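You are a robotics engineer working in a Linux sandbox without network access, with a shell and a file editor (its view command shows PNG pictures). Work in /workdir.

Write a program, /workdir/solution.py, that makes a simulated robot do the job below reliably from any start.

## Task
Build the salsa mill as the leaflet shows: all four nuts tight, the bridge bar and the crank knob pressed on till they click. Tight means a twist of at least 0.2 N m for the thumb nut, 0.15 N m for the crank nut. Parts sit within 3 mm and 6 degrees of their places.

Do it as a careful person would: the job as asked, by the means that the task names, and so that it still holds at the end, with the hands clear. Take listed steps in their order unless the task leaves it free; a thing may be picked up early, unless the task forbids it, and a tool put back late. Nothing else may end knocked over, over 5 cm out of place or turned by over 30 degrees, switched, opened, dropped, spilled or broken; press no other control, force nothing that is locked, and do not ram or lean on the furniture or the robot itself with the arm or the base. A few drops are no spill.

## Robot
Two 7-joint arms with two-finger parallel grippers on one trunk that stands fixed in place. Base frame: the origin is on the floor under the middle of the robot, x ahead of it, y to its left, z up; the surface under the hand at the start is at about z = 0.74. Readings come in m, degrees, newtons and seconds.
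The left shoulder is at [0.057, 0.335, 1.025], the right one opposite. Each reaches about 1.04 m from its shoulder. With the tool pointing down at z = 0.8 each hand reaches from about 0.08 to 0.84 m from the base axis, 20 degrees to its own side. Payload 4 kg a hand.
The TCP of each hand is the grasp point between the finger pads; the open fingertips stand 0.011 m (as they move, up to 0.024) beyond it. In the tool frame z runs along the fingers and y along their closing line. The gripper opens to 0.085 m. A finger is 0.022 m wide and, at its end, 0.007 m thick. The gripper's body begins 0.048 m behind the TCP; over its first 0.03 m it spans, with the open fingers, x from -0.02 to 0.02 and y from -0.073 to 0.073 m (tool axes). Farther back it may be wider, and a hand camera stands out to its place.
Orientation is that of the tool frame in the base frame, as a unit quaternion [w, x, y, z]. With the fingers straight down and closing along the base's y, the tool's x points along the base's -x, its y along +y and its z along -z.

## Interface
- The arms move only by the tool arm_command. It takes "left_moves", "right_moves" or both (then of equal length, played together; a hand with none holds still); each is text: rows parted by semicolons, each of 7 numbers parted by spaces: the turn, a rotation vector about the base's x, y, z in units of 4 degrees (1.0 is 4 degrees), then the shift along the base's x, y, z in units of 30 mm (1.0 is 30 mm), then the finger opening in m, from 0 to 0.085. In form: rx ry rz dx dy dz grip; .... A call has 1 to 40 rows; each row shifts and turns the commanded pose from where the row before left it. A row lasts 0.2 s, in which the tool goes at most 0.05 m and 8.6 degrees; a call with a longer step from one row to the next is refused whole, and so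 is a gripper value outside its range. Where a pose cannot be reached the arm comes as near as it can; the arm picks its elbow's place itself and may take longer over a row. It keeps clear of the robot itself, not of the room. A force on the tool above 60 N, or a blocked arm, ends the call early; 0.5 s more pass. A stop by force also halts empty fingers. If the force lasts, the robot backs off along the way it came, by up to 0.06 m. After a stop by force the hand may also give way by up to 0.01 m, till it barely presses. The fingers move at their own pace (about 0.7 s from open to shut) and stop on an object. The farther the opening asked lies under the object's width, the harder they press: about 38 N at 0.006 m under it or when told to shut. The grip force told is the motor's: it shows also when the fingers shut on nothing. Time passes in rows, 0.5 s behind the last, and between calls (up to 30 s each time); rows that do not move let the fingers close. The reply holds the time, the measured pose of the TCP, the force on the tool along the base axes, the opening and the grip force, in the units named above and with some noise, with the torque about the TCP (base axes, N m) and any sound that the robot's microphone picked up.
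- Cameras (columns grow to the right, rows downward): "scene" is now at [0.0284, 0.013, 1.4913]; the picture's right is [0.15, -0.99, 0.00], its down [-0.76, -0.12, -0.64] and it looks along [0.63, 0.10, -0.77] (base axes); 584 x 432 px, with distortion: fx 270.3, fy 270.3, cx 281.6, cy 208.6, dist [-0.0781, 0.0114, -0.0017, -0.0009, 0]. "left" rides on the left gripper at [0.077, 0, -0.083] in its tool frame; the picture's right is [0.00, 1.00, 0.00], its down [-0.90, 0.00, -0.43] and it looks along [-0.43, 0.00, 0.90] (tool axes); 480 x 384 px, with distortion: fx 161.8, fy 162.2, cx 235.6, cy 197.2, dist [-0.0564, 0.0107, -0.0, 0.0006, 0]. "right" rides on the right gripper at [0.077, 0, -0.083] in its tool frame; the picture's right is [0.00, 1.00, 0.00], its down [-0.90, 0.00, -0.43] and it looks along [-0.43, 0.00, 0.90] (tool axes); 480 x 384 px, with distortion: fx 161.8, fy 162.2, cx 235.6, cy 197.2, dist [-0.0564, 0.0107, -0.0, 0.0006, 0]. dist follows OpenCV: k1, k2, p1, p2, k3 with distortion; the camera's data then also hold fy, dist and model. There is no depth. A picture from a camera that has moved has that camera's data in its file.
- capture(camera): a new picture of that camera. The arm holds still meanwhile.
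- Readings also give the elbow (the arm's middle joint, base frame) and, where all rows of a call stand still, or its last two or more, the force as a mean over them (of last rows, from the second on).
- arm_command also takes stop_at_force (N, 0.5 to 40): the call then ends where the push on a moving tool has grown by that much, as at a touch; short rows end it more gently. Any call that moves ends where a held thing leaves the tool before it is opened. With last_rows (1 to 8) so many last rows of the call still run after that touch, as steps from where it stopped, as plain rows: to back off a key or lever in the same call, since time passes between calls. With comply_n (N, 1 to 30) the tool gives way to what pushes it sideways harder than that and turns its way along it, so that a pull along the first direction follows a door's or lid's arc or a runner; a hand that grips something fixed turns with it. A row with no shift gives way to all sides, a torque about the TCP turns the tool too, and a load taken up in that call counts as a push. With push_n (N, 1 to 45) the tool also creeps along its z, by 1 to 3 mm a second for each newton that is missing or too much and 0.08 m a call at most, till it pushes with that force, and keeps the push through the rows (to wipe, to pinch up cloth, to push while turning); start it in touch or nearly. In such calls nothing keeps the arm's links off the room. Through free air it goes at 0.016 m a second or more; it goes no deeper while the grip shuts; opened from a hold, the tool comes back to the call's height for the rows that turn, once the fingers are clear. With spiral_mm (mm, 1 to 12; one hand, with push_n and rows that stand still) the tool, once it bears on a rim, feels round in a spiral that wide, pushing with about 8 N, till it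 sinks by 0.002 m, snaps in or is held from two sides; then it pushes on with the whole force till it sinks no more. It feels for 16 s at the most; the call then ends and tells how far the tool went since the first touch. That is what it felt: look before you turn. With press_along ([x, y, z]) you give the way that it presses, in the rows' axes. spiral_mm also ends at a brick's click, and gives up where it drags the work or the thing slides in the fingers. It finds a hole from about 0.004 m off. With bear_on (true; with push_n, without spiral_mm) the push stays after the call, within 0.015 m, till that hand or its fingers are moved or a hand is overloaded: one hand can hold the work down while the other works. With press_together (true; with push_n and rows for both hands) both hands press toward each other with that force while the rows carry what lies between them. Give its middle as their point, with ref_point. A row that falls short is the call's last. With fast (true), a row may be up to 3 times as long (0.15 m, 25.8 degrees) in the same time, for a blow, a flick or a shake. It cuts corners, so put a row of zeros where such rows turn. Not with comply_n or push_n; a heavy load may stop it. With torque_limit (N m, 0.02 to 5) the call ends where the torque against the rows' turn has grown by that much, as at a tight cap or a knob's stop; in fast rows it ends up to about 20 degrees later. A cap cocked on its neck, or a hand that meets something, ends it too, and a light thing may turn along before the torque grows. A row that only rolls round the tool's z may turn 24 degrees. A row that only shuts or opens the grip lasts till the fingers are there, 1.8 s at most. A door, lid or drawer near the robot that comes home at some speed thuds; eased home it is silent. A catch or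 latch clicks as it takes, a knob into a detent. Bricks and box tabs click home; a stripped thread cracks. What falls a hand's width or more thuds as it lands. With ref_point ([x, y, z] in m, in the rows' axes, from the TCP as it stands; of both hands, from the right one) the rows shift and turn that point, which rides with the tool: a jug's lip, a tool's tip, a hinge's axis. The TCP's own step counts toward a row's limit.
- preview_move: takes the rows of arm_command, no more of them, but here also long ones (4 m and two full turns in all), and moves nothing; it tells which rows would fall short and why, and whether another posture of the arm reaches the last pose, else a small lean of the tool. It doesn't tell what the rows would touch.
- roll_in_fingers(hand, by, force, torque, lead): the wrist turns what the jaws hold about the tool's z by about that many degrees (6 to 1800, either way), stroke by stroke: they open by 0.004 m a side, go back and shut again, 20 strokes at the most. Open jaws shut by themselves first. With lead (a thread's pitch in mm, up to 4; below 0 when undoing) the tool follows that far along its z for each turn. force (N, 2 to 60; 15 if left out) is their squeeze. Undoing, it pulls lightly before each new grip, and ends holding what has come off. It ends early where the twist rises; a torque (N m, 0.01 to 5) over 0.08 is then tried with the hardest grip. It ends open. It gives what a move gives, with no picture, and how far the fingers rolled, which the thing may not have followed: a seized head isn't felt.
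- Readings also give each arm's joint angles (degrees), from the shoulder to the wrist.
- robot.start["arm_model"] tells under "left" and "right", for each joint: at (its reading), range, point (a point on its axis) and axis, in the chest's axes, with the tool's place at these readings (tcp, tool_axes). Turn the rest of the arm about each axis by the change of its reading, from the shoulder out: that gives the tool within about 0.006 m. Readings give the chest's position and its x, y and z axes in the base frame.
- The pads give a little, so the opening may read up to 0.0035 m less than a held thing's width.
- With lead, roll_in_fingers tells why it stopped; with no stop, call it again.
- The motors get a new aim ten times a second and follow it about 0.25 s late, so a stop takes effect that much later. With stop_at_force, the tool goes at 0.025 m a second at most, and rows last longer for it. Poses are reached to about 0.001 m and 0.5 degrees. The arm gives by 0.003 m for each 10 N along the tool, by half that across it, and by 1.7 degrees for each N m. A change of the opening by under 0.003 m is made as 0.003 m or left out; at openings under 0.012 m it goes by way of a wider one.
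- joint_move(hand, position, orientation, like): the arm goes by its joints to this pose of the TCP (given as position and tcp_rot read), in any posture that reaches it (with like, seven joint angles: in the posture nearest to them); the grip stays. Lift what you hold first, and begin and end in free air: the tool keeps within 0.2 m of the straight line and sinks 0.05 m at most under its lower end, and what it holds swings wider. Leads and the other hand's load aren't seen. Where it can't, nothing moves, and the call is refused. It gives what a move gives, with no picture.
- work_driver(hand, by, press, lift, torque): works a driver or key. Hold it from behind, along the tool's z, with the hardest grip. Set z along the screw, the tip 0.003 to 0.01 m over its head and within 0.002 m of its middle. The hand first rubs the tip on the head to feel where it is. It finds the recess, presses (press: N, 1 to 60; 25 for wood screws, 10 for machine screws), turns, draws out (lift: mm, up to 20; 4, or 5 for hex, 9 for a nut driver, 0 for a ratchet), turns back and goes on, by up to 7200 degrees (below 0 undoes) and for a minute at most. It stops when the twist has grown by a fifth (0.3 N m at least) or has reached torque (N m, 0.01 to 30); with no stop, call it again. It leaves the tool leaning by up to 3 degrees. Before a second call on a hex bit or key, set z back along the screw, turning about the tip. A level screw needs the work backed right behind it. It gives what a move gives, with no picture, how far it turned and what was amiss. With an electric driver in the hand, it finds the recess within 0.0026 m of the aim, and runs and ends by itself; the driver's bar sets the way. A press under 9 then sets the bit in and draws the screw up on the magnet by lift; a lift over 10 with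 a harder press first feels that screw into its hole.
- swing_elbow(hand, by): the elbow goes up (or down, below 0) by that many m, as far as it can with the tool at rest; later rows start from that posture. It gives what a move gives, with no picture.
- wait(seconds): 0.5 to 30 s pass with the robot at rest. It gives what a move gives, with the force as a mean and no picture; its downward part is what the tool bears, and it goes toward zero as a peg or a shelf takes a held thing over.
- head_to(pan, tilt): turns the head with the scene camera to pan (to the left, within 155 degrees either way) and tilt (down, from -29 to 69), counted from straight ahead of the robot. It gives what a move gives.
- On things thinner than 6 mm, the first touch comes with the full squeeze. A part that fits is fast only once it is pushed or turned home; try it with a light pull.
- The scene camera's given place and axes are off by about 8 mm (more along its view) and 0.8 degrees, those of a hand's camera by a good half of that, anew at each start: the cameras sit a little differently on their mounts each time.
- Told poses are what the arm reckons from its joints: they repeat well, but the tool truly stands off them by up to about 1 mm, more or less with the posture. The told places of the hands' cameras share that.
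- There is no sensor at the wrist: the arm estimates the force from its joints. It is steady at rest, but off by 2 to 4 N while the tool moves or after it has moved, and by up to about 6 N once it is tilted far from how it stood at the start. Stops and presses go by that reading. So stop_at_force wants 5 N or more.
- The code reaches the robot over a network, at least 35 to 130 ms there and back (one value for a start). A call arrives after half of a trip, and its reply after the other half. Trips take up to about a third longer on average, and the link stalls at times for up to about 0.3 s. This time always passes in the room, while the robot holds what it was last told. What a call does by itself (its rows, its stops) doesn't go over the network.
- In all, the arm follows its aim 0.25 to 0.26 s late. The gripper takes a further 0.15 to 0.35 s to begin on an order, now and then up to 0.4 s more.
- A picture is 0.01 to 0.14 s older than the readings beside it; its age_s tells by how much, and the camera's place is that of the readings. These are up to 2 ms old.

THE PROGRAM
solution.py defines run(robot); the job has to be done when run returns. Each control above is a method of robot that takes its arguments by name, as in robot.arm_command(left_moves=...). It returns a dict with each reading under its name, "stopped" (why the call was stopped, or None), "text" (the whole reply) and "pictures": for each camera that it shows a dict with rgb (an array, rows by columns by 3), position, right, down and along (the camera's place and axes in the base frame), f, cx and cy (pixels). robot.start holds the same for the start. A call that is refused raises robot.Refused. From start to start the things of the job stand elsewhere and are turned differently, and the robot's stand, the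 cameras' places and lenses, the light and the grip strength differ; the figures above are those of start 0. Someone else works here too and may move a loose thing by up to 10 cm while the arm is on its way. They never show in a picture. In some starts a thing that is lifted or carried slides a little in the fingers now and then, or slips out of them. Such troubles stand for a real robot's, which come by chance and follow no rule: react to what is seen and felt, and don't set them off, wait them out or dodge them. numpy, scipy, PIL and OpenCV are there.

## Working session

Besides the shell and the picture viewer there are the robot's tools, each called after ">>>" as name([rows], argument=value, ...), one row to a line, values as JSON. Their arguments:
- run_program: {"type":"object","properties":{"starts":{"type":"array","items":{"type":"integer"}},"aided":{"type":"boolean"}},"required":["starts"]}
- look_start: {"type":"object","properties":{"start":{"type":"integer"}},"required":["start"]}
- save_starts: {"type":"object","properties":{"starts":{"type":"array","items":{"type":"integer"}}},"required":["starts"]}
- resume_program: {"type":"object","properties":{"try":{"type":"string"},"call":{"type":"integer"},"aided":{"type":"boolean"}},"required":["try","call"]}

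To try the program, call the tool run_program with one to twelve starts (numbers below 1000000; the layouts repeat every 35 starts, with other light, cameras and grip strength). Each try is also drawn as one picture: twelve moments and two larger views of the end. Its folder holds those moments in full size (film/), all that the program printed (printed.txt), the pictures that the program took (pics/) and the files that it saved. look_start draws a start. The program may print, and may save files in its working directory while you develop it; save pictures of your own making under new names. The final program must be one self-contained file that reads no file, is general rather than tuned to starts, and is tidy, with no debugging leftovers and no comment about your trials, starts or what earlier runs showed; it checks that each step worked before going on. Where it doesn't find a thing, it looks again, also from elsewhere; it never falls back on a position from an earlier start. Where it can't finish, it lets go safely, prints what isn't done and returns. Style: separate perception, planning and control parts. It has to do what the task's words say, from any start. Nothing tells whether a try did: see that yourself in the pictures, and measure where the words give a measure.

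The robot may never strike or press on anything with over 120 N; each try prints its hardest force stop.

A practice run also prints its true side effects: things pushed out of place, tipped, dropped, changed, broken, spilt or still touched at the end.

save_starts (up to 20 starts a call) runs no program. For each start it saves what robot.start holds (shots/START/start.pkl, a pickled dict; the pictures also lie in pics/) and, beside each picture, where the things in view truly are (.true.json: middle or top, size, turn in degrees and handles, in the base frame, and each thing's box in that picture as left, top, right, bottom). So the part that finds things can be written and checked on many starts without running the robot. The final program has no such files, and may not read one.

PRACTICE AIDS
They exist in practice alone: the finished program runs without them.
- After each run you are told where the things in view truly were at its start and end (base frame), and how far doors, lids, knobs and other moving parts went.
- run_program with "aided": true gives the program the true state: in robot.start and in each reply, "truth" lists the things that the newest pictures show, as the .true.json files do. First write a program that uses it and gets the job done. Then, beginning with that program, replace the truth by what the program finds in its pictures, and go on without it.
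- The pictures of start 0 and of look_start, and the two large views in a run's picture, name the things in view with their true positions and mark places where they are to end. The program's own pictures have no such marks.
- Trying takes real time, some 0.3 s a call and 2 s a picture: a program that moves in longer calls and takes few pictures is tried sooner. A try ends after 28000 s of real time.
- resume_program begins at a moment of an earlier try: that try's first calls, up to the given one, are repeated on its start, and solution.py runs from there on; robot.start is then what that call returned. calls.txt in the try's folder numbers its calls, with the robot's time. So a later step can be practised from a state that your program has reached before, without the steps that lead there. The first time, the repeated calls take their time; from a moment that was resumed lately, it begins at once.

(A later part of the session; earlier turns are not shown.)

>>> run_program(starts=[116,74,75,77,47,51,52,53,54,55], aided=true)

```text
start 116: the program ran to its end; ended at 3472 s after 1333 calls; force stops 0; side effects: none; picture: runs/026_start116/film.png
truly, at the start (base frame, m): mill base middle [0.544, 0.101, 0.814], turned -89.0 degrees; catch bowl middle [0.348, 0.243, 0.781], turned 49.0 degrees; mill leg middle [0.636, 0.272, 0.802], turned -85.0 degrees; mill leg middle [0.576, 0.267, 0.802], turned -85.0 degrees; mill leg middle [0.516, 0.262, 0.802], turned -85.0 degrees; carrier ring middle [0.553, 0.441, 0.772], turned -85.0 degrees; hopper middle [0.614, -0.101, 0.789], turned -5.0 degrees; sieve disc middle [0.438, -0.093, 0.765], turned -91.0 degrees; paddle rotor middle [0.431, -0.285, 0.795], turned 26.0 degrees; coil spring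 middle [0.435, -0.343, 0.763], turned 162.0 degrees; crank arm middle [0.34, -0.282, 0.78], turned -91.0 degrees; thumb nut middle [0.306, 0.45, 0.753], turned 75.0 degrees; thumb nut middle [0.418, 0.495, 0.76], turned 50.0 degrees; thumb nut middle [0.311, 0.375, 0.751], turned 41.0 degrees; bridge bar middle [0.344, -0.128, 0.768], turned -91.0 degrees; crank nut middle [0.502, -0.359, 0.752], turned -172.0 degrees
truly, at the end (base frame, m): mill base middle [0.545, 0.101, 0.814], turned -89.0 degrees; catch bowl middle [0.546, 0.1, 0.789], turned 34.0 degrees; mill leg middle [0.625, 0.102, 0.81], turned -105.0 degrees; mill leg middle [0.505, 0.03, 0.81], turned -119.0 degrees; mill leg middle [0.503, 0.17, 0.81], turned -89.0 degrees; carrier ring middle [0.557, 0.102, 0.868], turned -89.0 degrees; hopper middle [0.546, 0.102, 0.885], turned 91.0 degrees; sieve disc middle [0.545, 0.102, 0.865], turned -75.0 degrees; paddle rotor middle [0.545, 0.102, 0.898], turned 91.0 degrees; coil spring middle [0.546, 0.101, 0.896], turned -174.0 degrees; crank arm middle [0.546, 0.07, 0.936], turned -88.0 degrees; thumb nut middle [0.505, 0.031, 0.876], turned -47.0 degrees; thumb nut middle [0.625, 0.102, 0.876], turned -33.0 degrees; thumb nut middle [0.504, 0.17, 0.876], turned -159.0 degrees; bridge bar middle [0.546, 0.102, 0.912], turned -89.0 degrees; crank nut middle [0.545, 0.101, 0.939], turned -160.0 degrees
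put the thumb nut in its place: the thumb nut cannot be set down the way it lies in the fingers.
tighten the crank nut: the mill has moved.
The salsa mill is built.

start 74: the program ran to its end; ended at 3251 s after 1216 calls; force stops 0; side effects: none; picture: runs/026_start74/film.png
truly, at the start (base frame, m): mill base middle [0.525, 0.135, 0.814], turned -90.0 degrees; catch bowl middle [0.38, 0.413, 0.781], turned -121.0 degrees; mill leg middle [0.652, 0.299, 0.802], turned -110.0 degrees; mill leg middle [0.596, 0.319, 0.802], turned -110.0 degrees; mill leg middle [0.539, 0.339, 0.802], turned -110.0 degrees; carrier ring middle [0.646, 0.486, 0.772], turned -110.0 degrees; hopper middle [0.567, -0.116, 0.789], turned -91.0 degrees; sieve disc middle [0.424, -0.066, 0.765], turned -91.0 degrees; paddle rotor middle [0.509, -0.38, 0.751], turned 38.0 degrees; coil spring middle [0.41, -0.265, 0.763], turned -167.0 degrees; crank arm middle [0.327, -0.256, 0.78], turned -91.0 degrees; thumb nut middle [0.566, 0.387, 0.76], turned -19.0 degrees; thumb nut middle [0.646, 0.355, 0.76], turned -148.0 degrees; thumb nut middle [0.47, 0.489, 0.76], turned 27.0 degrees; bridge bar middle [0.33, -0.102, 0.768], turned -91.0 degrees; crank nut middle [0.372, -0.217, 0.76], turned -13.0 degrees
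truly, at the end (base frame, m): mill base middle [0.518, 0.119, 0.814], turned -89.0 degrees; catch bowl middle [0.519, 0.119, 0.789], turned -165.0 degrees; mill leg middle [0.597, 0.12, 0.81], turned -135.0 degrees; mill leg middle [0.477, 0.049, 0.81], turned -150.0 degrees; mill leg middle [0.476, 0.188, 0.81], turned -134.0 degrees; carrier ring middle [0.53, 0.119, 0.868], turned -90.0 degrees; hopper middle [0.518, 0.12, 0.885], turned -89.0 degrees; sieve disc middle [0.517, 0.121, 0.865], turned -76.0 degrees; paddle rotor middle [0.517, 0.12, 0.898], turned 91.0 degrees; coil spring middle [0.518, 0.121, 0.896], turned 140.0 degrees; crank arm middle [0.518, 0.088, 0.936], turned -88.0 degrees; thumb nut middle [0.477, 0.188, 0.876], turned -77.0 degrees; thumb nut middle [0.478, 0.049, 0.876], turned 146.0 degrees; thumb nut middle [0.597, 0.12, 0.876], turned -30.0 degrees; bridge bar middle [0.518, 0.12, 0.912], turned -89.0 degrees; crank nut middle [0.517, 0.12, 0.939], turned -101.0 degrees
slacken the crank nut: something is in the left hand's way.
The salsa mill is built.

start 75: the program ran to its end; ended at 3019 s after 1152 calls; force stops 0; side effects: none; picture: runs/026_start75/film.png
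truly, at the start (base frame, m): mill base middle [0.563, 0.151, 0.814], turned -88.0 degrees; catch bowl middle [0.474, 0.419, 0.781], turned 111.0 degrees; mill leg middle [0.755, 0.405, 0.802], turned -74.0 degrees; mill leg middle [0.697, 0.389, 0.802], turned -74.0 degrees; mill leg middle [0.639, 0.373, 0.802], turned -74.0 degrees; carrier ring middle [0.642, 0.555, 0.772], turned -74.0 degrees; hopper middle [0.621, -0.112, 0.789], turned -88.0 degrees; sieve disc middle [0.475, -0.07, 0.765], turned -88.0 degrees; paddle rotor middle [0.439, -0.383, 0.753], turned -48.0 degrees; coil spring middle [0.416, 0.081, 0.751], turned 124.0 degrees; crank arm middle [0.389, -0.265, 0.78], turned -88.0 degrees; thumb nut middle [0.35, 0.542, 0.748], turned 176.0 degrees; thumb nut middle [0.374, 0.245, 0.748], turned -16.0 degrees; thumb nut middle [0.356, 0.604, 0.748], turned -100.0 degrees; bridge bar middle [0.384, -0.111, 0.768], turned -88.0 degrees; crank nut middle [0.501, -0.228, 0.76], turned -170.0 degrees
truly, at the end (base frame, m): mill base middle [0.509, 0.117, 0.814], turned -110.0 degrees; catch bowl middle [0.509, 0.116, 0.789], turned 76.0 degrees; mill leg middle [0.584, 0.09, 0.81], turned -110.0 degrees; mill leg middle [0.448, 0.065, 0.81], turned -103.0 degrees; mill leg middle [0.495, 0.195, 0.81], turned -95.0 degrees; carrier ring middle [0.52, 0.113, 0.868], turned -110.0 degrees; hopper middle [0.509, 0.117, 0.885], turned -110.0 degrees; sieve disc middle [0.508, 0.119, 0.865], turned -69.0 degrees; paddle rotor middle [0.508, 0.118, 0.898], turned -110.0 degrees; coil spring middle [0.509, 0.117, 0.896], turned 123.0 degrees; crank arm middle [0.496, 0.088, 0.936], turned -113.0 degrees; thumb nut middle [0.448, 0.065, 0.876], turned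 69.0 degrees; thumb nut middle [0.495, 0.196, 0.876], turned -61.0 degrees; thumb nut middle [0.584, 0.09, 0.876], turned 175.0 degrees; bridge bar middle [0.509, 0.117, 0.912], turned -110.0 degrees; crank nut middle [0.509, 0.117, 0.939], turned -101.0 degrees
The salsa mill is built.

start 77: the program ran to its end; ended at 3076 s after 1162 calls; force stops 0; side effects: none; picture: runs/026_start77/film.png
truly, at the start (base frame, m): mill base middle [0.625, 0.1, 0.814], turned -90.0 degrees; catch bowl middle [0.48, 0.291, 0.781], turned -70.0 degrees; mill leg middle [0.73, 0.265, 0.802], turned -90.0 degrees; mill leg middle [0.67, 0.265, 0.802], turned -90.0 degrees; mill leg middle [0.61, 0.265, 0.802], turned -90.0 degrees; carrier ring middle [0.662, 0.44, 0.772], turned -90.0 degrees; hopper middle [0.659, -0.157, 0.789], turned -86.0 degrees; sieve disc middle [0.446, 0.081, 0.753], turned -3.0 degrees; paddle rotor middle [0.576, -0.362, 0.795], turned 174.0 degrees; coil spring middle [0.521, -0.257, 0.763], turned 33.0 degrees; crank arm middle [0.441, -0.337, 0.78], turned -88.0 degrees; thumb nut middle [0.575, 0.572, 0.748], turned 36.0 degrees; thumb nut middle [0.518, 0.499, 0.76], turned 101.0 degrees; thumb nut middle [0.419, 0.192, 0.748], turned -168.0 degrees; bridge bar middle [0.437, -0.183, 0.768], turned -88.0 degrees; crank nut middle [0.727, -0.305, 0.76], turned 0.0 degrees
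truly, at the end (base frame, m): mill base middle [0.566, 0.049, 0.814], turned -111.0 degrees; catch bowl middle [0.567, 0.049, 0.789], turned -91.0 degrees; mill leg middle [0.504, -0.001, 0.81], turned -126.0 degrees; mill leg middle [0.554, 0.129, 0.81], turned -110.0 degrees; carrier ring middle [0.578, 0.046, 0.868], turned -111.0 degrees; hopper middle [0.567, 0.05, 0.885], turned -111.0 degrees; sieve disc middle [0.567, 0.051, 0.865], turned -15.0 degrees; paddle rotor middle [0.567, 0.051, 0.898], turned -116.0 degrees; coil spring middle [0.567, 0.051, 0.896], turned 113.0 degrees; crank arm middle [0.554, 0.02, 0.936], turned -114.0 degrees; thumb nut middle [0.641, 0.021, 0.876], turned -57.0 degrees; thumb nut middle [0.504, -0.001, 0.876], turned -1.0 degrees; thumb nut middle [0.554, 0.128, 0.876], turned 149.0 degrees; bridge bar middle [0.567, 0.05, 0.912], turned -111.0 degrees; crank nut middle [0.567, 0.05, 0.939], turned -11.0 degrees; crank knob middle [0.542, -0.009, 0.952], turned -66.0 degrees
put the sieve in its place: the sieve slipped out of the fingers.
The salsa mill is built.

start 47: the program ran to its end; ended at 3064 s after 1111 calls; force stops 0; side effects: none; picture: runs/026_start47/film.png
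truly, at the start (base frame, m): mill base middle [0.728, 0.103, 0.814], turned -90.0 degrees; catch bowl middle [0.512, 0.164, 0.769], turned -122.0 degrees; mill leg middle [0.78, 0.265, 0.802], turned -90.0 degrees; mill leg middle [0.72, 0.265, 0.802], turned -90.0 degrees; mill leg middle [0.66, 0.265, 0.802], turned -90.0 degrees; carrier ring middle [0.712, 0.44, 0.772], turned -90.0 degrees; hopper middle [0.763, -0.153, 0.789], turned -98.0 degrees; sieve disc middle [0.626, -0.086, 0.765], turned -98.0 degrees; paddle rotor middle [0.63, -0.408, 0.783], turned 161.0 degrees; coil spring middle [0.681, -0.328, 0.763], turned 114.0 degrees; crank arm middle [0.509, -0.264, 0.78], turned -98.0 degrees; thumb nut middle [0.482, 0.571, 0.748], turned 78.0 degrees; thumb nut middle [0.559, 0.401, 0.76], turned -37.0 degrees; thumb nut middle [0.721, 0.326, 0.76], turned 167.0 degrees; bridge bar middle [0.529, -0.112, 0.768], turned -98.0 degrees; crank nut middle [0.796, -0.363, 0.76], turned 106.0 degrees
truly, at the end (base frame, m): mill base middle [0.55, 0.087, 0.814], turned -143.0 degrees; catch bowl middle [0.55, 0.087, 0.789], turned -117.0 degrees; mill leg middle [0.597, 0.023, 0.81], turned -114.0 degrees; mill leg middle [0.469, 0.078, 0.81], turned -114.0 degrees; carrier ring middle [0.538, 0.085, 0.868], turned 97.0 degrees; hopper middle [0.549, 0.087, 0.885], turned -84.0 degrees; sieve disc middle [0.549, 0.086, 0.865], turned -69.0 degrees; paddle rotor middle [0.549, 0.086, 0.898], turned -81.0 degrees; crank arm middle [0.544, 0.119, 0.936], turned 99.0 degrees; thumb nut middle [0.597, 0.023, 0.876], turned 11.0 degrees; thumb nut middle [0.47, 0.078, 0.876], turned -114.0 degrees; thumb nut middle [0.581, 0.161, 0.876], turned 106.0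 degrees; bridge bar middle [0.549, 0.087, 0.912], turned 96.0 degrees; crank nut middle [0.549, 0.087, 0.939], turned 121.0 degrees; crank knob middle [0.538, 0.15, 0.952], turned -158.0 degrees; carrier board middle [0.645, 0.39, 0.758], turned -90.0 degrees
The salsa mill is built.

start 51: the program ran to its end; ended at 3753 s after 1417 calls; force stops 0; side effects: none; picture: runs/026_start51/film.png
truly, at the start (base frame, m): mill base middle [0.49, 0.06, 0.814], turned -3.0 degrees; catch bowl middle [0.496, 0.265, 0.781], turned 102.0 degrees; mill leg middle [0.785, 0.215, 0.802], turned -91.0 degrees; mill leg middle [0.725, 0.216, 0.802], turned -91.0 degrees; mill leg middle [0.665, 0.218, 0.802], turned -91.0 degrees; carrier ring middle [0.72, 0.391, 0.772], turned -91.0 degrees; hopper middle [0.704, -0.207, 0.789], turned 95.0 degrees; sieve disc middle [0.751, 0.046, 0.753], turned 32.0 degrees; paddle rotor middle [0.57, -0.433, 0.783], turned -89.0 degrees; coil spring middle [0.646, -0.449, 0.751], turned -110.0 degrees; crank arm middle [0.461, -0.326, 0.78], turned -89.0 degrees; thumb nut middle [0.746, 0.266, 0.76], turned 151.0 degrees; thumb nut middle [0.515, 0.551, 0.748], turned -23.0 degrees; thumb nut middle [0.603, 0.214, 0.76], turned -14.0 degrees; bridge bar middle [0.459, -0.172, 0.768], turned -89.0 degrees; crank nut middle [0.77, -0.395, 0.752], turned -151.0 degrees
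truly, at the end (base frame, m): mill base middle [0.49, 0.06, 0.814], turned -3.0 degrees; catch bowl middle [0.491, 0.06, 0.789], turned 84.0 degrees; mill leg middle [0.418, 0.022, 0.81], turned -124.0 degrees; mill leg middle [0.493, 0.14, 0.81], turned -108.0 degrees; carrier ring middle [0.479, 0.053, 0.868], turned 117.0 degrees; hopper middle [0.489, 0.059, 0.885], turned 117.0 degrees; sieve disc middle [0.491, 0.059, 0.865], turned 29.0 degrees; paddle rotor middle [0.49, 0.059, 0.898], turned -65.0 degrees; crank arm middle [0.476, 0.088, 0.936], turned 114.0 degrees; thumb nut middle [0.418, 0.023, 0.876], turned 84.0 degrees; thumb nut middle [0.557, 0.016, 0.876], turned -99.0 degrees; thumb nut middle [0.494, 0.139, 0.876], turned -60.0 degrees; bridge bar middle [0.489, 0.059, 0.912], turned -63.0 degrees; crank nut middle [0.489, 0.059, 0.939], turned -99.0 degrees; crank knob middle [0.463, 0.118, 0.952], turned -101.0 degrees; carrier board middle [0.653, 0.343, 0.758], turned -91.0 degrees
The salsa mill is built.

start 52: the program ran to its end; ended at 4138 s after 701 calls; force stops 0; side effects: none; picture: runs/026_start52/film.png
truly, at the start (base frame, m): mill base middle [0.638, 0.095, 0.814], turned -84.0 degrees; catch bowl middle [0.442, 0.257, 0.781], turned 101.0 degrees; mill leg middle [0.738, 0.253, 0.802], turned -95.0 degrees; mill leg middle [0.678, 0.259, 0.802], turned -95.0 degrees; mill leg middle [0.618, 0.265, 0.802], turned -95.0 degrees; carrier ring middle [0.686, 0.434, 0.772], turned -95.0 degrees; hopper middle [0.687, -0.14, 0.789], turned -90.0 degrees; sieve disc middle [0.543, -0.092, 0.765], turned -90.0 degrees; paddle rotor middle [0.632, -0.264, 0.795], turned -1.0 degrees; coil spring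 middle [0.399, -0.187, 0.751], turned 95.0 degrees; crank arm middle [0.45, -0.284, 0.78], turned -90.0 degrees; thumb nut middle [0.564, 0.444, 0.76], turned -120.0 degrees; thumb nut middle [0.482, 0.132, 0.748], turned -9.0 degrees; thumb nut middle [0.562, 0.529, 0.76], turned 142.0 degrees; bridge bar middle [0.45, -0.13, 0.768], turned -90.0 degrees; crank nut middle [0.536, -0.245, 0.76], turned -94.0 degrees
truly, at the end (base frame, m): mill base middle [0.541, 0.084, 0.814], turned -126.0 degrees; catch bowl middle [0.541, 0.085, 0.789], turned 79.0 degrees; mill leg middle [0.606, 0.038, 0.81], turned -111.0 degrees; mill leg middle [0.468, 0.051, 0.81], turned -126.0 degrees; mill leg middle [0.549, 0.164, 0.81], turned -111.0 degrees; carrier ring middle [0.53, 0.079, 0.868], turned 114.0 degrees; hopper middle [0.687, -0.14, 0.789], turned -90.0 degrees; sieve disc middle [0.543, -0.092, 0.765], turned -90.0 degrees; paddle rotor middle [0.632, -0.264, 0.795], turned -1.0 degrees; coil spring middle [0.399, -0.187, 0.751], turned 95.0 degrees; crank arm middle [0.45, -0.284, 0.78], turned -90.0 degrees; thumb nut middle [0.606, 0.038, 0.876], turned -91.0 degrees; thumb nut middle [0.549, 0.164, 0.876], turned -52.0 degrees; thumb nut middle [0.468, 0.052, 0.876], turned 53.0 degrees; bridge bar middle [0.45, -0.13, 0.768], turned -90.0 degrees; crank nut middle [0.536, -0.245, 0.76], turned -94.0 degrees
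put the thumb nut in its place: the thumb nut slipped out of the fingers.
Not done: could not tighten the thumb nut; the leaflet's later steps are left undone.

start 53: the program ran to its end; ended at 3008 s after 1111 calls; force stops 0; side effects: none; picture: runs/026_start53/film.png
truly, at the start (base frame, m): mill base middle [0.612, -0.002, 0.814], turned 176.0 degrees; catch bowl middle [0.476, 0.227, 0.781], turned 177.0 degrees; mill leg middle [0.762, 0.203, 0.802], turned -91.0 degrees; mill leg middle [0.702, 0.203, 0.802], turned -91.0 degrees; mill leg middle [0.642, 0.204, 0.802], turned -91.0 degrees; carrier ring middle [0.695, 0.378, 0.772], turned -91.0 degrees; hopper middle [0.722, -0.28, 0.789], turned -90.0 degrees; sieve disc middle [0.543, -0.192, 0.765], turned -90.0 degrees; paddle rotor middle [0.713, -0.461, 0.792], turned -65.0 degrees; coil spring middle [0.59, -0.48, 0.751], turned -105.0 degrees; crank arm middle [0.45, -0.384, 0.78], turned -90.0 degrees; thumb nut middle [0.523, 0.502, 0.748], turned 163.0 degrees; thumb nut middle [0.692, 0.244, 0.76], turned 106.0 degrees; thumb nut middle [0.471, 0.041, 0.748], turned -159.0 degrees; bridge bar middle [0.45, -0.23, 0.768], turned -90.0 degrees; crank nut middle [0.403, -0.405, 0.748], turned -163.0 degrees
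truly, at the end (base frame, m): mill base middle [0.57, 0.008, 0.814], turned -180.0 degrees; catch bowl middle [0.571, 0.007, 0.789], turned 162.0 degrees; mill leg middle [0.639, 0.047, 0.81], turned -105.0 degrees; mill leg middle [0.571, -0.073, 0.81], turned -120.0 degrees; mill leg middle [0.501, 0.048, 0.81], turned -120.0 degrees; carrier ring middle [0.58, 0.014, 0.868], turned -60.0 degrees; hopper middle [0.57, 0.008, 0.885], turned -60.0 degrees; sieve disc middle [0.569, 0.008, 0.865], turned -71.0 degrees; paddle rotor middle [0.569, 0.009, 0.898], turned -60.0 degrees; crank arm middle [0.586, -0.019, 0.936], turned -59.0 degrees; thumb nut middle [0.639, 0.048, 0.876], turned 108.0 degrees; thumb nut middle [0.57, -0.072, 0.876], turned 31.0 degrees; thumb nut middle [0.5, 0.047, 0.876], turned -164.0 degrees; bridge bar middle [0.57, 0.008, 0.912], turned -60.0 degrees; crank nut middle [0.57, 0.008, 0.939], turned 92.0 degrees; crank knob middle [0.603, -0.046, 0.952], turned 168.0 degrees
The salsa mill is built.

start 54: the program ran to its end; ended at 3965 s after 1528 calls; force stops 0; side effects: none; picture: runs/026_start54/film.png
truly, at the start (base frame, m): mill base middle [0.579, 0.096, 0.814], turned -90.0 degrees; catch bowl middle [0.441, 0.314, 0.781], turned -86.0 degrees; mill leg middle [0.678, 0.294, 0.802], turned -86.0 degrees; mill leg middle [0.618, 0.29, 0.802], turned -86.0 degrees; mill leg middle [0.558, 0.286, 0.802], turned -86.0 degrees; carrier ring middle [0.598, 0.464, 0.772], turned -86.0 degrees; hopper middle [0.615, -0.238, 0.789], turned 170.0 degrees; sieve disc middle [0.505, -0.091, 0.765], turned -93.0 degrees; paddle rotor middle [0.448, -0.303, 0.795], turned 98.0 degrees; coil spring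 middle [0.663, -0.05, 0.763], turned -9.0 degrees; crank arm middle [0.403, -0.278, 0.78], turned -93.0 degrees; thumb nut middle [0.358, 0.254, 0.748], turned -114.0 degrees; thumb nut middle [0.454, 0.443, 0.76], turned 0.0 degrees; thumb nut middle [0.745, 0.346, 0.748], turned 178.0 degrees; bridge bar middle [0.41, -0.124, 0.768], turned -93.0 degrees; crank nut middle [0.666, -0.406, 0.748], turned -34.0 degrees
truly, at the end (base frame, m): mill base middle [0.54, 0.091, 0.814], turned -111.0 degrees; catch bowl middle [0.54, 0.092, 0.789], turned -107.0 degrees; mill leg middle [0.478, 0.04, 0.81], turned -110.0 degrees; mill leg middle [0.526, 0.169, 0.81], turned -95.0 degrees; carrier ring middle [0.551, 0.087, 0.868], turned -111.0 degrees; hopper middle [0.54, 0.092, 0.885], turned -111.0 degrees; sieve disc middle [0.54, 0.093, 0.865], turned -84.0 degrees; paddle rotor middle [0.54, 0.093, 0.898], turned 68.0 degrees; coil spring middle [0.54, 0.092, 0.896], turned -59.0 degrees; crank arm middle [0.527, 0.063, 0.936], turned -114.0 degrees; thumb nut middle [0.526, 0.17, 0.876], turned -134.0 degrees; thumb nut middle [0.478, 0.04, 0.876], turned -88.0 degrees; thumb nut middle [0.614, 0.063, 0.876], turned 147.0 degrees; bridge bar middle [0.54, 0.092, 0.912], turned -110.0 degrees; crank nut middle [0.54, 0.092, 0.939], turned -3.0 degrees; crank knob middle [0.514, 0.033, 0.952], turned 10.0 degrees
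tighten the crank nut: something is in the left hand's way.
The salsa mill is built.

start 55: the program ran to its end; ended at 3171 s after 1144 calls; force stops 0; side effects: none; picture: runs/026_start55/film.png
truly, at the start (base frame, m): mill base middle [0.695, 0.096, 0.814], turned 91.0 degrees; catch bowl middle [0.52, 0.107, 0.769], turned -81.0 degrees; mill leg middle [0.788, 0.272, 0.802], turned -95.0 degrees; mill leg middle [0.728, 0.278, 0.802], turned -95.0 degrees; mill leg middle [0.668, 0.284, 0.802], turned -95.0 degrees; carrier ring middle [0.736, 0.453, 0.772], turned -95.0 degrees; hopper middle [0.687, -0.14, 0.789], turned -90.0 degrees; sieve disc middle [0.543, -0.092, 0.765], turned -90.0 degrees; paddle rotor middle [0.542, -0.264, 0.795], turned -166.0 degrees; coil spring middle [0.421, 0.152, 0.751], turned 179.0 degrees; crank arm middle [0.45, -0.284, 0.78], turned -90.0 degrees; thumb nut middle [0.594, 0.427, 0.76], turned -145.0 degrees; thumb nut middle [0.405, 0.368, 0.748], turned 1.0 degrees; thumb nut middle [0.605, 0.366, 0.76], turned 37.0 degrees; bridge bar middle [0.45, -0.13, 0.768], turned -90.0 degrees; crank nut middle [0.644, -0.378, 0.748], turned -139.0 degrees
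truly, at the end (base frame, m): mill base middle [0.554, 0.089, 0.814], turned 96.0 degrees; catch bowl middle [0.554, 0.089, 0.789], turned -74.0 degrees; mill leg middle [0.601, 0.025, 0.81], turned -115.0 degrees; mill leg middle [0.475, 0.08, 0.81], turned -129.0 degrees; carrier ring middle [0.542, 0.087, 0.868], turned 96.0 degrees; hopper middle [0.554, 0.089, 0.885], turned -84.0 degrees; sieve disc middle [0.554, 0.088, 0.865], turned -70.0 degrees; paddle rotor middle [0.554, 0.088, 0.898], turned -84.0 degrees; crank arm middle [0.55, 0.12, 0.936], turned 96.0 degrees; thumb nut middle [0.586, 0.162, 0.876], turned 154.0 degrees; thumb nut middle [0.474, 0.08, 0.876], turned -57.0 degrees; thumb nut middle [0.601, 0.024, 0.876], turned -15.0 degrees; bridge bar middle [0.554, 0.089, 0.912], turned -84.0 degrees; crank nut middle [0.553, 0.089, 0.939], turned 170.0 degrees; crank knob middle [0.546, 0.152, 0.952], turned -110.0 degrees; carrier board middle [0.665, 0.409, 0.758], turned -95.0 degrees
The salsa mill is built.
```

```bash
cd /workdir; grep -E "roll1|\] nut |SETBACK|heard|inspected thumb|lowered|spiral|sits thumb|plan thumb" runs/026_start52/trace.txt | sed 's/ q=\[[^]]*\]//; s/the commanded pose is now the measured one//; s/stopped: the twist at the wrist//' | cut -c1-190 | awk '/thumb/{f=1} f' | head -90
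```

```text
== #75 [463/83] plan thumb nut left aside 0.3 lean [0, 0] open (39)
== #94 [487/84] lowered (0.5 0.6 -1.3)
== #177 [629/97] lowered (0.9 -0.2 -0.3)
== #212 [684/99] lowered (-0.1 -0.8 0.5)
== #245 [736/101] lowered (-0.1 -0.3 0.4)
== #278 [789/103] lowered (-0.4 -0.8 -1.3)
== #311 [843/109] lowered (0.6 -1.0 1.1)
== #327 [864/110] inspected thumb nut (543 299 751) off (-3.3 134.2 -123.2) 0.0 38.36
== #327 [864/110] plan thumb nut left seat 0.2 lean [0, 0] open (39)
== #344 [888/111] lowered (0.3 -0.8 -1.1)
== #352 [898/111] sits thumb nut 0.76 (1.1 -0.8 -0.6) 2.3 [(0.76, '(1 -1 -1)'), (0.4, '(2 -1 10)'), (0.27, '(-1 1 25)')]
== #352 [898/111] inspected thumb nut (547 164 875) off (1.1 -0.8 -0.6) 2.3 0.39
#360 t=756 l roll1 by=720 lead=1.25 torq=0.35 p=(546.7 164.9 896.6) F=[-2.3, 0.7, 0.9] Tz=0.14 w=38.4 ['fingers rolled: 720.0', 'strokes: 5']
#362 t=812 l roll1 by=720 lead=1.25 torq=0.35 p=(546.7 165.0 896.8) F=[-0.8, -0.3, -1.2] Tz=0.26 w=38.4 ['fingers rolled: 720.0', 'strokes: 5']
#364 t=869 l roll1 by=720 lead=1.25 torq=0.35 p=(546.8 165.0 896.8) F=[-1.3, 0.4, 0.3] Tz=0.22 w=38.7 ['fingers rolled: 720.0', 'strokes: 5']
#366 t=890 l roll1 by=720 lead=1.25 torq=0.35 p=(547.4 164.9 898.7) F=[-2.4, 1.3, 1.4] Tz=0.19 w=39.6 ['fingers rolled: 48.0', 'strokes: 2', ' rose to the torque asked for']
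== #374 [1202/112] nut 0.76 (0.3 0.9 -1.6)
== #381 [1214/114] inspected thumb nut (563 444 752) off (99.0 391.2 -124.5) 0.0 115.29
== #381 [1214/114] plan thumb nut left seat 0.2 lean [0, 0] open (39)
== #390 [1226/114] SETBACK the thumb nut slipped out of the fingers
== #396 [1232/115] inspected thumb nut (562 530 752) off (97.6 477.0 -124.1) 0.0 139.11
== #396 [1232/115] plan thumb nut left seat 0.2 lean [0, 0] open (39)
== #413 [1261/116] lowered (0.3 0.0 -0.2)
== #421 [1272/116] sits thumb nut 0.73 (0.5 0.0 -0.7) 2.3 [(0.72, '(1 -0 -1)'), (0.43, '(1 -0 11)'), (0.29, '(1 -2 20)')]
== #421 [1272/116] inspected thumb nut (465 53 875) off (0.5 0.0 -0.7) 2.3 0.23
#429 t=1043 l roll1 by=720 lead=1.25 torq=0.35 p=(465.1 53.2 896.0) F=[-0.6, 1.2, 0.6] Tz=-0.03 w=38.4 ['fingers rolled: 720.0', 'strokes: 5']
#431 t=1099 l roll1 by=720 lead=1.25 torq=0.35 p=(465.0 53.2 896.4) F=[-0.9, 0.5, 0.2] Tz=0.13 w=38.4 ['fingers rolled: 720.0', 'strokes: 5']
#433 t=1155 l roll1 by=720 lead=1.25 torq=0.35 p=(465.3 53.5 897.3) F=[-2.5, 0.3, -0.5] Tz=0.2 w=38.7 ['fingers rolled: 720.0', 'strokes: 5']
#435 t=1175 l roll1 by=720 lead=1.25 torq=0.35 p=(464.7 53.7 896.4) F=[-2.1, 1.1, -0.2] Tz=-0.07 w=39.6 ['fingers rolled: 48.0', 'strokes: 2', ' rose to the torque asked for']
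== #443 [1604/117] nut 0.73 (0.2 0.3 -0.9)
== #459 [1628/118] inspected thumb nut (564 444 752) off (-37.5 406.7 -123.8) 0.0 116.69
== #459 [1628/119] plan thumb nut left seat 0.2 lean [0, 0] open (39)
#471 t=1234 l arm_20  p=(585.1 225.5 923.5) F=[-1.0, 1.1, 1.5] Tz=0.13 w=0.0 ['heard: thud', 'stopped in row 12 (left hand): the held thing left the tool; ']
== #471 [1648/119] SETBACK the thumb nut slipped out of the fingers
== #487 [1673/120] inspected thumb nut (541 255 746) off (-61.0 217.4 -129.2) 0.0 64.51
== #487 [1676/123] plan thumb nut left seat 1.5 lean [0, 0] open (39)
== #506 [1714/123] lowered (0.1 -0.1 -2.6)
== #514 [1727/124] sits thumb nut 0.5 (0.6 -0.2 -2.4) 1.7 [(0.45, '(-0 -1 -1)'), (0.39, '(-4 -0 7)'), (0.34, '(0 -2 21)')]
== #514 [1727/124] inspected thumb nut (603 37 873) off (0.6 -0.2 -2.4) 1.7 0.53
#522 t=1369 l roll1 by=720 lead=1.25 torq=0.35 p=(602.3 38.2 898.3) F=[-0.9, 0.7, 0.6] Tz=-0.04 w=38.4 ['fingers rolled: 720.0', 'strokes: 5']
#524 t=1425 l roll1 by=720 lead=1.25 torq=0.35 p=(601.8 38.7 898.2) F=[-1.6, 0.1, -0.1] Tz=0.29 w=38.4 ['fingers rolled: 720.0', 'strokes: 5']
#526 t=1481 l roll1 by=720 lead=1.25 torq=0.35 p=(602.2 38.5 897.7) F=[-0.7, 1.3, -0.1] Tz=0.22 w=38.4 ['fingers rolled: 720.0', 'strokes: 5']
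#528 t=1537 l roll1 by=720 lead=1.25 torq=0.35 p=(603.1 37.5 897.0) F=[-1.3, -0.4, 0.3] Tz=0.03 w=38.4 ['fingers rolled: 720.0', 'strokes: 5']
#530 t=1593 l roll1 by=720 lead=1.25 torq=0.35 p=(602.1 37.9 896.2) F=[-2.2, 0.7, -1.2] Tz=0.03 w=38.4 ['fingers rolled: 720.0', 'strokes: 5']
#532 t=1648 l roll1 by=720 lead=1.25 torq=0.35 p=(602.3 38.0 897.8) F=[-2.0, 0.5, -0.2] Tz=0.03 w=38.4 ['fingers rolled: 720.0', 'strokes: 5']
#534 t=1704 l roll1 by=720 lead=1.25 torq=0.35 p=(602.4 37.5 897.8) F=[-2.2, 0.1, 0.5] Tz=0.16 w=38.4 ['fingers rolled: 720.0', 'strokes: 5']
#536 t=1759 l roll1 by=720 lead=1.25 torq=0.35 p=(603.1 37.5 899.0) F=[-1.0, 0.4, 1.1] Tz=0.13 w=38.4 ['fingers rolled: 720.0', 'strokes: 5']
== #545 [2756/126] nut 0.72 (0.3 -0.0 -5.8)
#553 t=1839 l roll1 by=720 lead=1.25 torq=0.35 p=(602.0 37.4 896.7) F=[-0.5, 1.1, 0.2] Tz=0.25 w=38.4 ['fingers rolled: 720.0', 'strokes: 5']
#555 t=1894 l roll1 by=720 lead=1.25 torq=0.35 p=(603.1 37.5 899.9) F=[-2.9, 0.7, -0.5] Tz=0.1 w=38.4 ['fingers rolled: 720.0', 'strokes: 5']
#557 t=1950 l roll1 by=720 lead=1.25 torq=0.35 p=(602.8 37.4 897.4) F=[-2.5, 0.3, 0.6] Tz=0.01 w=38.4 ['fingers rolled: 720.0', 'strokes: 5']
#559 t=2006 l roll1 by=720 lead=1.25 torq=0.35 p=(603.3 37.6 897.0) F=[-2.2, 1.3, -0.9] Tz=0.16 w=38.4 ['fingers rolled: 720.0', 'strokes: 5']
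#561 t=2062 l roll1 by=720 lead=1.25 torq=0.35 p=(602.8 38.3 896.9) F=[-1.4, 1.0, 0.2] Tz=0.45 w=38.4 ['fingers rolled: 720.0', 'strokes: 5']
#563 t=2118 l roll1 by=720 lead=1.25 torq=0.35 p=(602.9 37.7 897.4) F=[-3.9, 1.2, -0.5] Tz=0.05 w=38.4 ['fingers rolled: 720.0', 'strokes: 5']
#565 t=2174 l roll1 by=720 lead=1.25 torq=0.35 p=(603.8 37.7 896.1) F=[-1.7, 0.1, -1.6] Tz=0.27 w=38.4 ['fingers rolled: 720.0', 'strokes: 5']
#567 t=2230 l roll1 by=720 lead=1.25 torq=0.35 p=(602.9 38.2 897.9) F=[-1.9, 2.0, -0.2] Tz=0.28 w=38.4 ['fingers rolled: 720.0', 'strokes: 5']
== #576 [3785/128] nut 0.66 (0.8 0.1 -3.5)
#584 t=2309 l roll1 by=720 lead=1.25 torq=0.35 p=(603.7 38.4 898.7) F=[-2.1, 1.0, -0.6] Tz=0.12 w=38.4 ['fingers rolled: 720.0', 'strokes: 5']
#586 t=2365 l roll1 by=720 lead=1.25 torq=0.35 p=(603.8 38.1 898.5) F=[-1.8, 0.7, -1.2] Tz=0.2 w=38.4 ['fingers rolled: 720.0', 'strokes: 5']
#588 t=2420 l roll1 by=720 lead=1.25 torq=0.35 p=(603.6 37.8 898.0) F=[-1.6, 1.7, -1.9] Tz=0.2 w=38.4 ['fingers rolled: 720.0', 'strokes: 5']
#590 t=2476 l roll1 by=720 lead=1.25 torq=0.35 p=(604.0 37.4 897.5) F=[-1.8, 0.4, -1.6] Tz=0.32 w=38.4 ['fingers rolled: 720.0', 'strokes: 5']
#592 t=2532 l roll1 by=720 lead=1.25 torq=0.35 p=(603.4 38.3 897.6) F=[-1.5, 1.4, -0.6] Tz=0.22 w=38.4 ['fingers rolled: 720.0', 'strokes: 5']
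#594 t=2588 l roll1 by=720 lead=1.25 torq=0.35 p=(602.8 37.1 897.5) F=[-2.5, 0.3, -1.5] Tz=0.27 w=38.4 ['fingers rolled: 720.0', 'strokes: 5']
#596 t=2644 l roll1 by=720 lead=1.25 torq=0.35 p=(603.9 38.4 899.2) F=[-2.7, 1.2, -0.7] Tz=0.0 w=38.4 ['fingers rolled: 720.0', 'strokes: 5']
#598 t=2699 l roll1 by=720 lead=1.25 torq=0.35 p=(604.0 38.5 900.6) F=[-1.6, 1.6, -0.3] Tz=0.35 w=38.0 ['fingers rolled: 720.0', 'strokes: 5']
== #607 [4771/130] nut 0.62 (0.8 0.1 -3.8)
#615 t=2779 l roll1 by=720 lead=1.25 torq=0.35 p=(605.5 38.1 897.7) F=[-1.7, 0.8, -1.6] Tz=0.05 w=38.4 ['fingers rolled: 720.0', 'strokes: 5']
#617 t=2835 l roll1 by=720 lead=1.25 torq=0.35 p=(605.6 37.6 897.8) F=[-1.8, 1.0, -0.7] Tz=0.0 w=38.4 ['fingers rolled: 720.0', 'strokes: 5']
#619 t=2891 l roll1 by=720 lead=1.25 torq=0.35 p=(604.2 37.8 897.5) F=[-1.8, 0.8, -1.1] Tz=0.05 w=38.4 ['fingers rolled: 720.0', 'strokes: 5']
#621 t=2946 l roll1 by=720 lead=1.25 torq=0.35 p=(605.2 37.4 897.3) F=[-2.0, 1.6, -1.2] Tz=0.09 w=38.4 ['fingers rolled: 720.0', 'strokes: 5']
#623 t=3002 l roll1 by=720 lead=1.25 torq=0.35 p=(603.6 37.7 896.6) F=[-0.9, 1.0, -0.6] Tz=0.19 w=38.4 ['fingers rolled: 720.0', 'strokes: 5']
#625 t=3058 l roll1 by=720 lead=1.25 torq=0.35 p=(604.8 37.3 900.2) F=[-2.1, 0.0, -1.0] Tz=0.18 w=38.4 ['fingers rolled: 720.0', 'strokes: 5']
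#627 t=3114 l roll1 by=720 lead=1.25 torq=0.35 p=(605.0 38.4 897.3) F=[-2.1, 1.1, -1.4] Tz=0.31 w=38.4 ['fingers rolled: 720.0', 'strokes: 5']
#629 t=3170 l roll1 by=720 lead=1.25 torq=0.35 p=(605.1 37.8 897.3) F=[-1.8, 1.4, -0.5] Tz=0.3 w=38.4 ['fingers rolled: 720.0', 'strokes: 5']
== #638 [5768/131] nut 0.6 (0.9 -1.0 -3.6)
#646 t=3249 l roll1 by=720 lead=1.25 torq=0.35 p=(604.6 38.6 899.2) F=[-2.5, -0.2, -0.9] Tz=0.37 w=38.7 ['fingers rolled: 720.0', 'strokes: 5']
#648 t=3305 l roll1 by=720 lead=1.25 torq=0.35 p=(605.9 37.3 899.6) F=[-2.2, 1.5, -1.1] Tz=0.15 w=38.4 ['fingers rolled: 720.0', 'strokes: 5']
#650 t=3361 l roll1 by=720 lead=1.25 torq=0.35 p=(604.7 38.1 896.2) F=[-1.4, 0.0, -1.2] Tz=0.15 w=38.4 ['fingers rolled: 720.0', 'strokes: 5']
#652 t=3417 l roll1 by=720 lead=1.25 torq=0.35 p=(604.8 37.7 898.2) F=[-1.4, 0.8, -2.1] Tz=0.23 w=38.4 ['fingers rolled: 720.0', 'strokes: 5']
#654 t=3473 l roll1 by=720 lead=1.25 torq=0.35 p=(605.7 38.0 898.6) F=[-1.9, 0.6, -0.2] Tz=0.04 w=38.4 ['fingers rolled: 720.0', 'strokes: 5']
#656 t=3529 l roll1 by=720 lead=1.25 torq=0.35 p=(605.1 38.7 898.9) F=[-1.1, 0.2, -1.6] Tz=0.08 w=38.4 ['fingers rolled: 720.0', 'strokes: 5']
#658 t=3585 l roll1 by=720 lead=1.25 torq=0.35 p=(605.4 38.4 898.7) F=[-0.2, 0.4, -1.4] Tz=0.19 w=38.4 ['fingers rolled: 720.0', 'strokes: 5']
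#660 t=3642 l roll1 by=720 lead=1.25 torq=0.35 p=(605.1 38.7 898.1) F=[-1.5, 1.2, -0.8] Tz=0.33 w=38.4 ['fingers rolled: 720.0', 'strokes: 5']
== #669 [6718/133] nut 0.72 (-0.0 1.0 -5.6)
#677 t=3722 l roll1 by=720 lead=1.25 torq=0.35 p=(605.6 37.3 898.3) F=[-0.8, 0.9, -2.5] Tz=0.11 w=38.4 ['fingers rolled: 720.0', 'strokes: 5']
#679 t=3778 l roll1 by=720 lead=1.25 torq=0.35 p=(605.5 38.7 897.5) F=[-1.7, 0.9, -1.6] Tz=0.13 w=38.4 ['fingers rolled: 720.0', 'strokes: 5']
#681 t=3834 l roll1 by=720 lead=1.25 torq=0.35 p=(605.2 38.2 897.0) F=[-1.8, 0.6, -0.8] Tz=0.28 w=38.4 ['fingers rolled: 720.0', 'strokes: 5']
#683 t=3890 l roll1 by=720 lead=1.25 torq=0.35 p=(605.1 38.2 896.7) F=[-1.2, 0.7, -1.2] Tz=0.12 w=38.4 ['fingers rolled: 720.0', 'strokes: 5']
#685 t=3947 l roll1 by=720 lead=1.25 torq=0.35 p=(605.1 37.9 897.5) F=[-1.1, 0.8, -1.5] Tz=0.2 w=38.4 ['fingers rolled: 720.0', 'strokes: 5']
#687 t=4003 l roll1 by=720 lead=1.25 torq=0.35 p=(606.4 38.7 898.4) F=[-0.9, 0.8, -0.3] Tz=0.31 w=38.4 ['fingers rolled: 720.0', 'strokes: 5']
```

```bash
cd /workdir; for s in 116 74 75 77 47 51 53 54 55; do echo "--- $s"; grep -E "^== .*(X |stroke)" runs/026_start$s/trace.txt | sed 's/^== #[0-9]* \[[0-9/]*\] //; s/^X //; s/stroke /s/' | tr '\n' '|' | cut -c1-900; echo; done
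```

```text
--- 116
inject 62 c61 r61 rel0 n88|gauge 3.3 c16 r13 rel3 n88|stair [(0.12, -50.0)]|gauge -5.1 c19 r24 rel-5 n-33|s130 0|s45 1|s65 2|s18 3|reseat 5.1 c19 r24 rel-5 n-33 -> c21 r24 rel-3 n70|gauge -3.0 c16 r19 rel-3 n-67|stair [(0.12, 0.0), (0.17, -1.0), (0.23, -1.0), (0.3, -50.0)]|gauge -7.0 c17 r24 rel-7 n-180|s89 1|s2 2|reseat 7.0 c17 r24 rel-7 n-180 -> c24 r24 rel0 n86|gauge 0.8 c25 r24 rel1 n-72|

--- 74
gauge 5.7 c-1 r-7 rel6 n6|stair [(0.12, -50.0)]|gauge -4.4 c3 r8 rel-5 n-118|s48 1|s36 2|s51 3|s54 4|s24 5|reseat 4.4 c3 r8 rel-5 n-118 -> c-1 r4 rel-5 n53|gauge -1.9 c4 r6 rel-2 n17|stair [(0.12, -50.0)]|gauge -4.9 c6 r11 rel-5 n-87|s47 1|s27 2|s30 3|s25 4|reseat 4.9 c6 r11 rel-5 n-87 -> c8 r12 rel-4 n149|gauge 7.4 c1 r-6 rel7 n-18|stair [(0.12, -2.0), (0.17, -50.0)]|gauge -5.2 c3 r9 rel-6 n-139|s46 1|s19 2|reseat 5.2 c6 r10 rel-4 n-139 -> c9 r13 rel-4 n154|gauge 1.2 c5 r4 rel1 n-11|

--- 75
gauge 1.6 c-5 r-6 rel1 n161|stair [(0.12, -50.0)]|gauge -3.3 c-4 r2 rel-6 n42|s129 0|s106 1|s45 2|s33 3|s4 4|reseat 3.3 c-5 r0 rel-5 n42 -> c-4 r-1 rel-3 n97|gauge -3.2 c-9 r-6 rel-3 n84|stair [(0.12, -2.0), (0.17, 0.0), (0.23, -50.0)]|gauge -4.0 c-8 r-2 rel-6 n-27|s130 0|s48 1|s12 2|reseat 4.0 c-7 r-3 rel-4 n-27 -> c-5 r-2 rel-3 n151|gauge -4.0 c-10 r-7 rel-3 n9|

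--- 77
gauge 5.8 c-5 r-11 rel6 n140|stair [(0.12, -50.0)]|gauge -2.4 c-3 r2 rel-5 n15|s55 1|s63 2|s103 3|s16 4|reseat 2.4 c-1 r1 rel-2 n15 -> c-6 r-2 rel-4 n148|gauge -2.8 c-10 r-7 rel-3 n136|stair [(0.12, -50.0)]|gauge -8.7 c-7 r-1 rel-6 n18|s77 1|s46 2|s102 3|s35 4|s35 5|s8 6|reseat 8.7 c-4 r-2 rel-2 n18 -> c-8 r-10 rel2 n105|gauge 2.7 c-12 r-14 rel2 n104|

--- 47
gauge -0.0 c9 r8 rel1 n24|stair [(0.12, -50.0)]|gauge -4.9 c11 r16 rel-5 n-94|s12 1|s19 2|reseat 4.9 c11 r14 rel-3 n-95 -> c11 r14 rel-3 n-124|gauge 1.7 c4 r3 rel1 n22|stair [(0.12, -50.0)]|gauge -5.8 c8 r13 rel-5 n-98|s89 1|s13 2|reseat 5.8 c9 r14 rel-5 n-97 -> c12 r12 rel0 n153|gauge -0.2 c12 r11 rel1 n23|

--- 51
gauge 6.1 c-9 r-16 rel7 n146|stair [(0.12, -50.0)]|gauge -5.0 c-7 r-2 rel-5 n22|s130 0|s11 1|s110 2|s3 3|reseat 5.0 c-6 r-5 rel-1 n21 -> c-3 r-5 rel2 n149|gauge 9.7 c-3 r-13 rel10 n148|stair [(0.12, -50.0)]|gauge -5.1 c-1 r4 rel-5 n20|s79 1|s130 0|s55 1|s12 2|reseat 5.1 c1 r6 rel-5 n20 -> c1 r-1 rel2 n146|gauge 9.5 c-3 r-13 rel10 n147|stair [(0.12, -50.0)]|gauge -4.9 c-1 r4 rel-5 n18|s130 0|s102 1|s14 2|reseat 4.9 c0 r5 rel-5 n18 -> c0 r-1 rel1 n148|gauge 9.9 c-3 r-14 rel11 n148|stair [(0.12, -50.0)]|gauge -4.7 c-2 r3 rel-5 n19|s116 1|s130 0|s12 1|s17 2|reseat 4.7 c-2 r3 rel-5 n20 -> c-1 r-5 rel4 n148|gauge 8.7 c-3 r-13 rel10 n148|stair [(0.12, -50.0)]|gauge -4.4 c-3 r2 rel-5 n21|s130 0|s19 1|s15 2|reseat 4.4 c-2 r3 rel-5 n21 -> c2 r3 rel-1 n-131|

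--- 53
gauge 5.8 c-5 r-10 rel5 n-77|stair [(0.12, -50.0)]|gauge -5.3 c-5 r0 rel-5 n161|s130 0|s82 1|s26 2|s3 3|reseat 5.3 c-4 r-1 rel-3 n161 -> c-2 r1 rel-3 n-71|gauge -1.7 c-3 r-1 rel-2 n136|stair [(0.12, -2.0), (0.17, -2.0), (0.23, -2.0), (0.3, -2.0), (0.4, -50.0)]|gauge -6.6 c3 r9 rel-6 n-9|s35 1|s13 2|reseat 6.6 c0 r7 rel-7 n-9 -> c4 r6 rel-2 n-58|gauge 0.9 c2 r0 rel2 n152|

--- 54
gauge 0.5 c-6 r-6 rel0 n129|stair [(0.12, -50.0)]|gauge -5.1 c-4 r2 rel-6 n8|s130 0|s119 1|s3 2|reseat 5.1 c-5 r-1 rel-4 n9 -> c-4 r-4 rel0 n134|gauge 7.3 c-9 r-17 rel8 n132|stair [(0.12, -50.0)]|gauge -4.4 c-6 r-1 rel-5 n7|s130 0|s108 1|s37 2|s9 3|reseat 4.4 c-6 r-3 rel-3 n7 -> c-7 r-10 rel3 n133|gauge 9.7 c-10 r-19 rel9 n135|stair [(0.12, -50.0)]|gauge -5.0 c-8 r-3 rel-5 n9|s130 0|s126 1|s7 2|reseat 5.0 c-7 r-3 rel-4 n9 -> c-8 r-7 rel-1 n133|gauge 7.3 c-16 r-24 rel8 n133|stair [(0.12, -50.0)]|gauge 5.4 c-16 r-20 rel4 n17|s130 0|s101 1|s27 2|s4 3|reseat -5.4 c-16 r-21 rel5 n16 -> c-27 r-33 rel6 n133|gauge 10.2 c-20 r-30 rel10 n132|stair [(0.12, -2.0), (0.17, -50.0)]|gauge 4.7 c-20 r-24 rel4 n31|s130 0|s130 0|s23 1|s10 2|reseat -4.7 c-19 r-24 rel5 n31 -> c-27 r-24 rel-3 n123|

--- 55
gauge 7.6 c-3 r-10 rel7 n144|stair [(0.12, -50.0)]|gauge -5.4 c-1 r4 rel-5 n18|s130 0|s110 1|s81 2|s21 3|reseat 5.4 c-2 r3 rel-5 n19 -> c2 r2 rel0 n65|gauge 0.6 c2 r2 rel0 n17|stair [(0.12, -2.0), (0.17, -2.0), (0.23, -2.0), (0.3, -2.0), (0.4, -2.0), (0.55, -17.0)]|gauge 0.3 c7 r7 rel0 n103|s11 1|s4 2|reseat -0.3 c7 r7 rel0 n103 -> c7 r7 rel0 n96|gauge 0.8 c6 r6 rel0 n74|
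```

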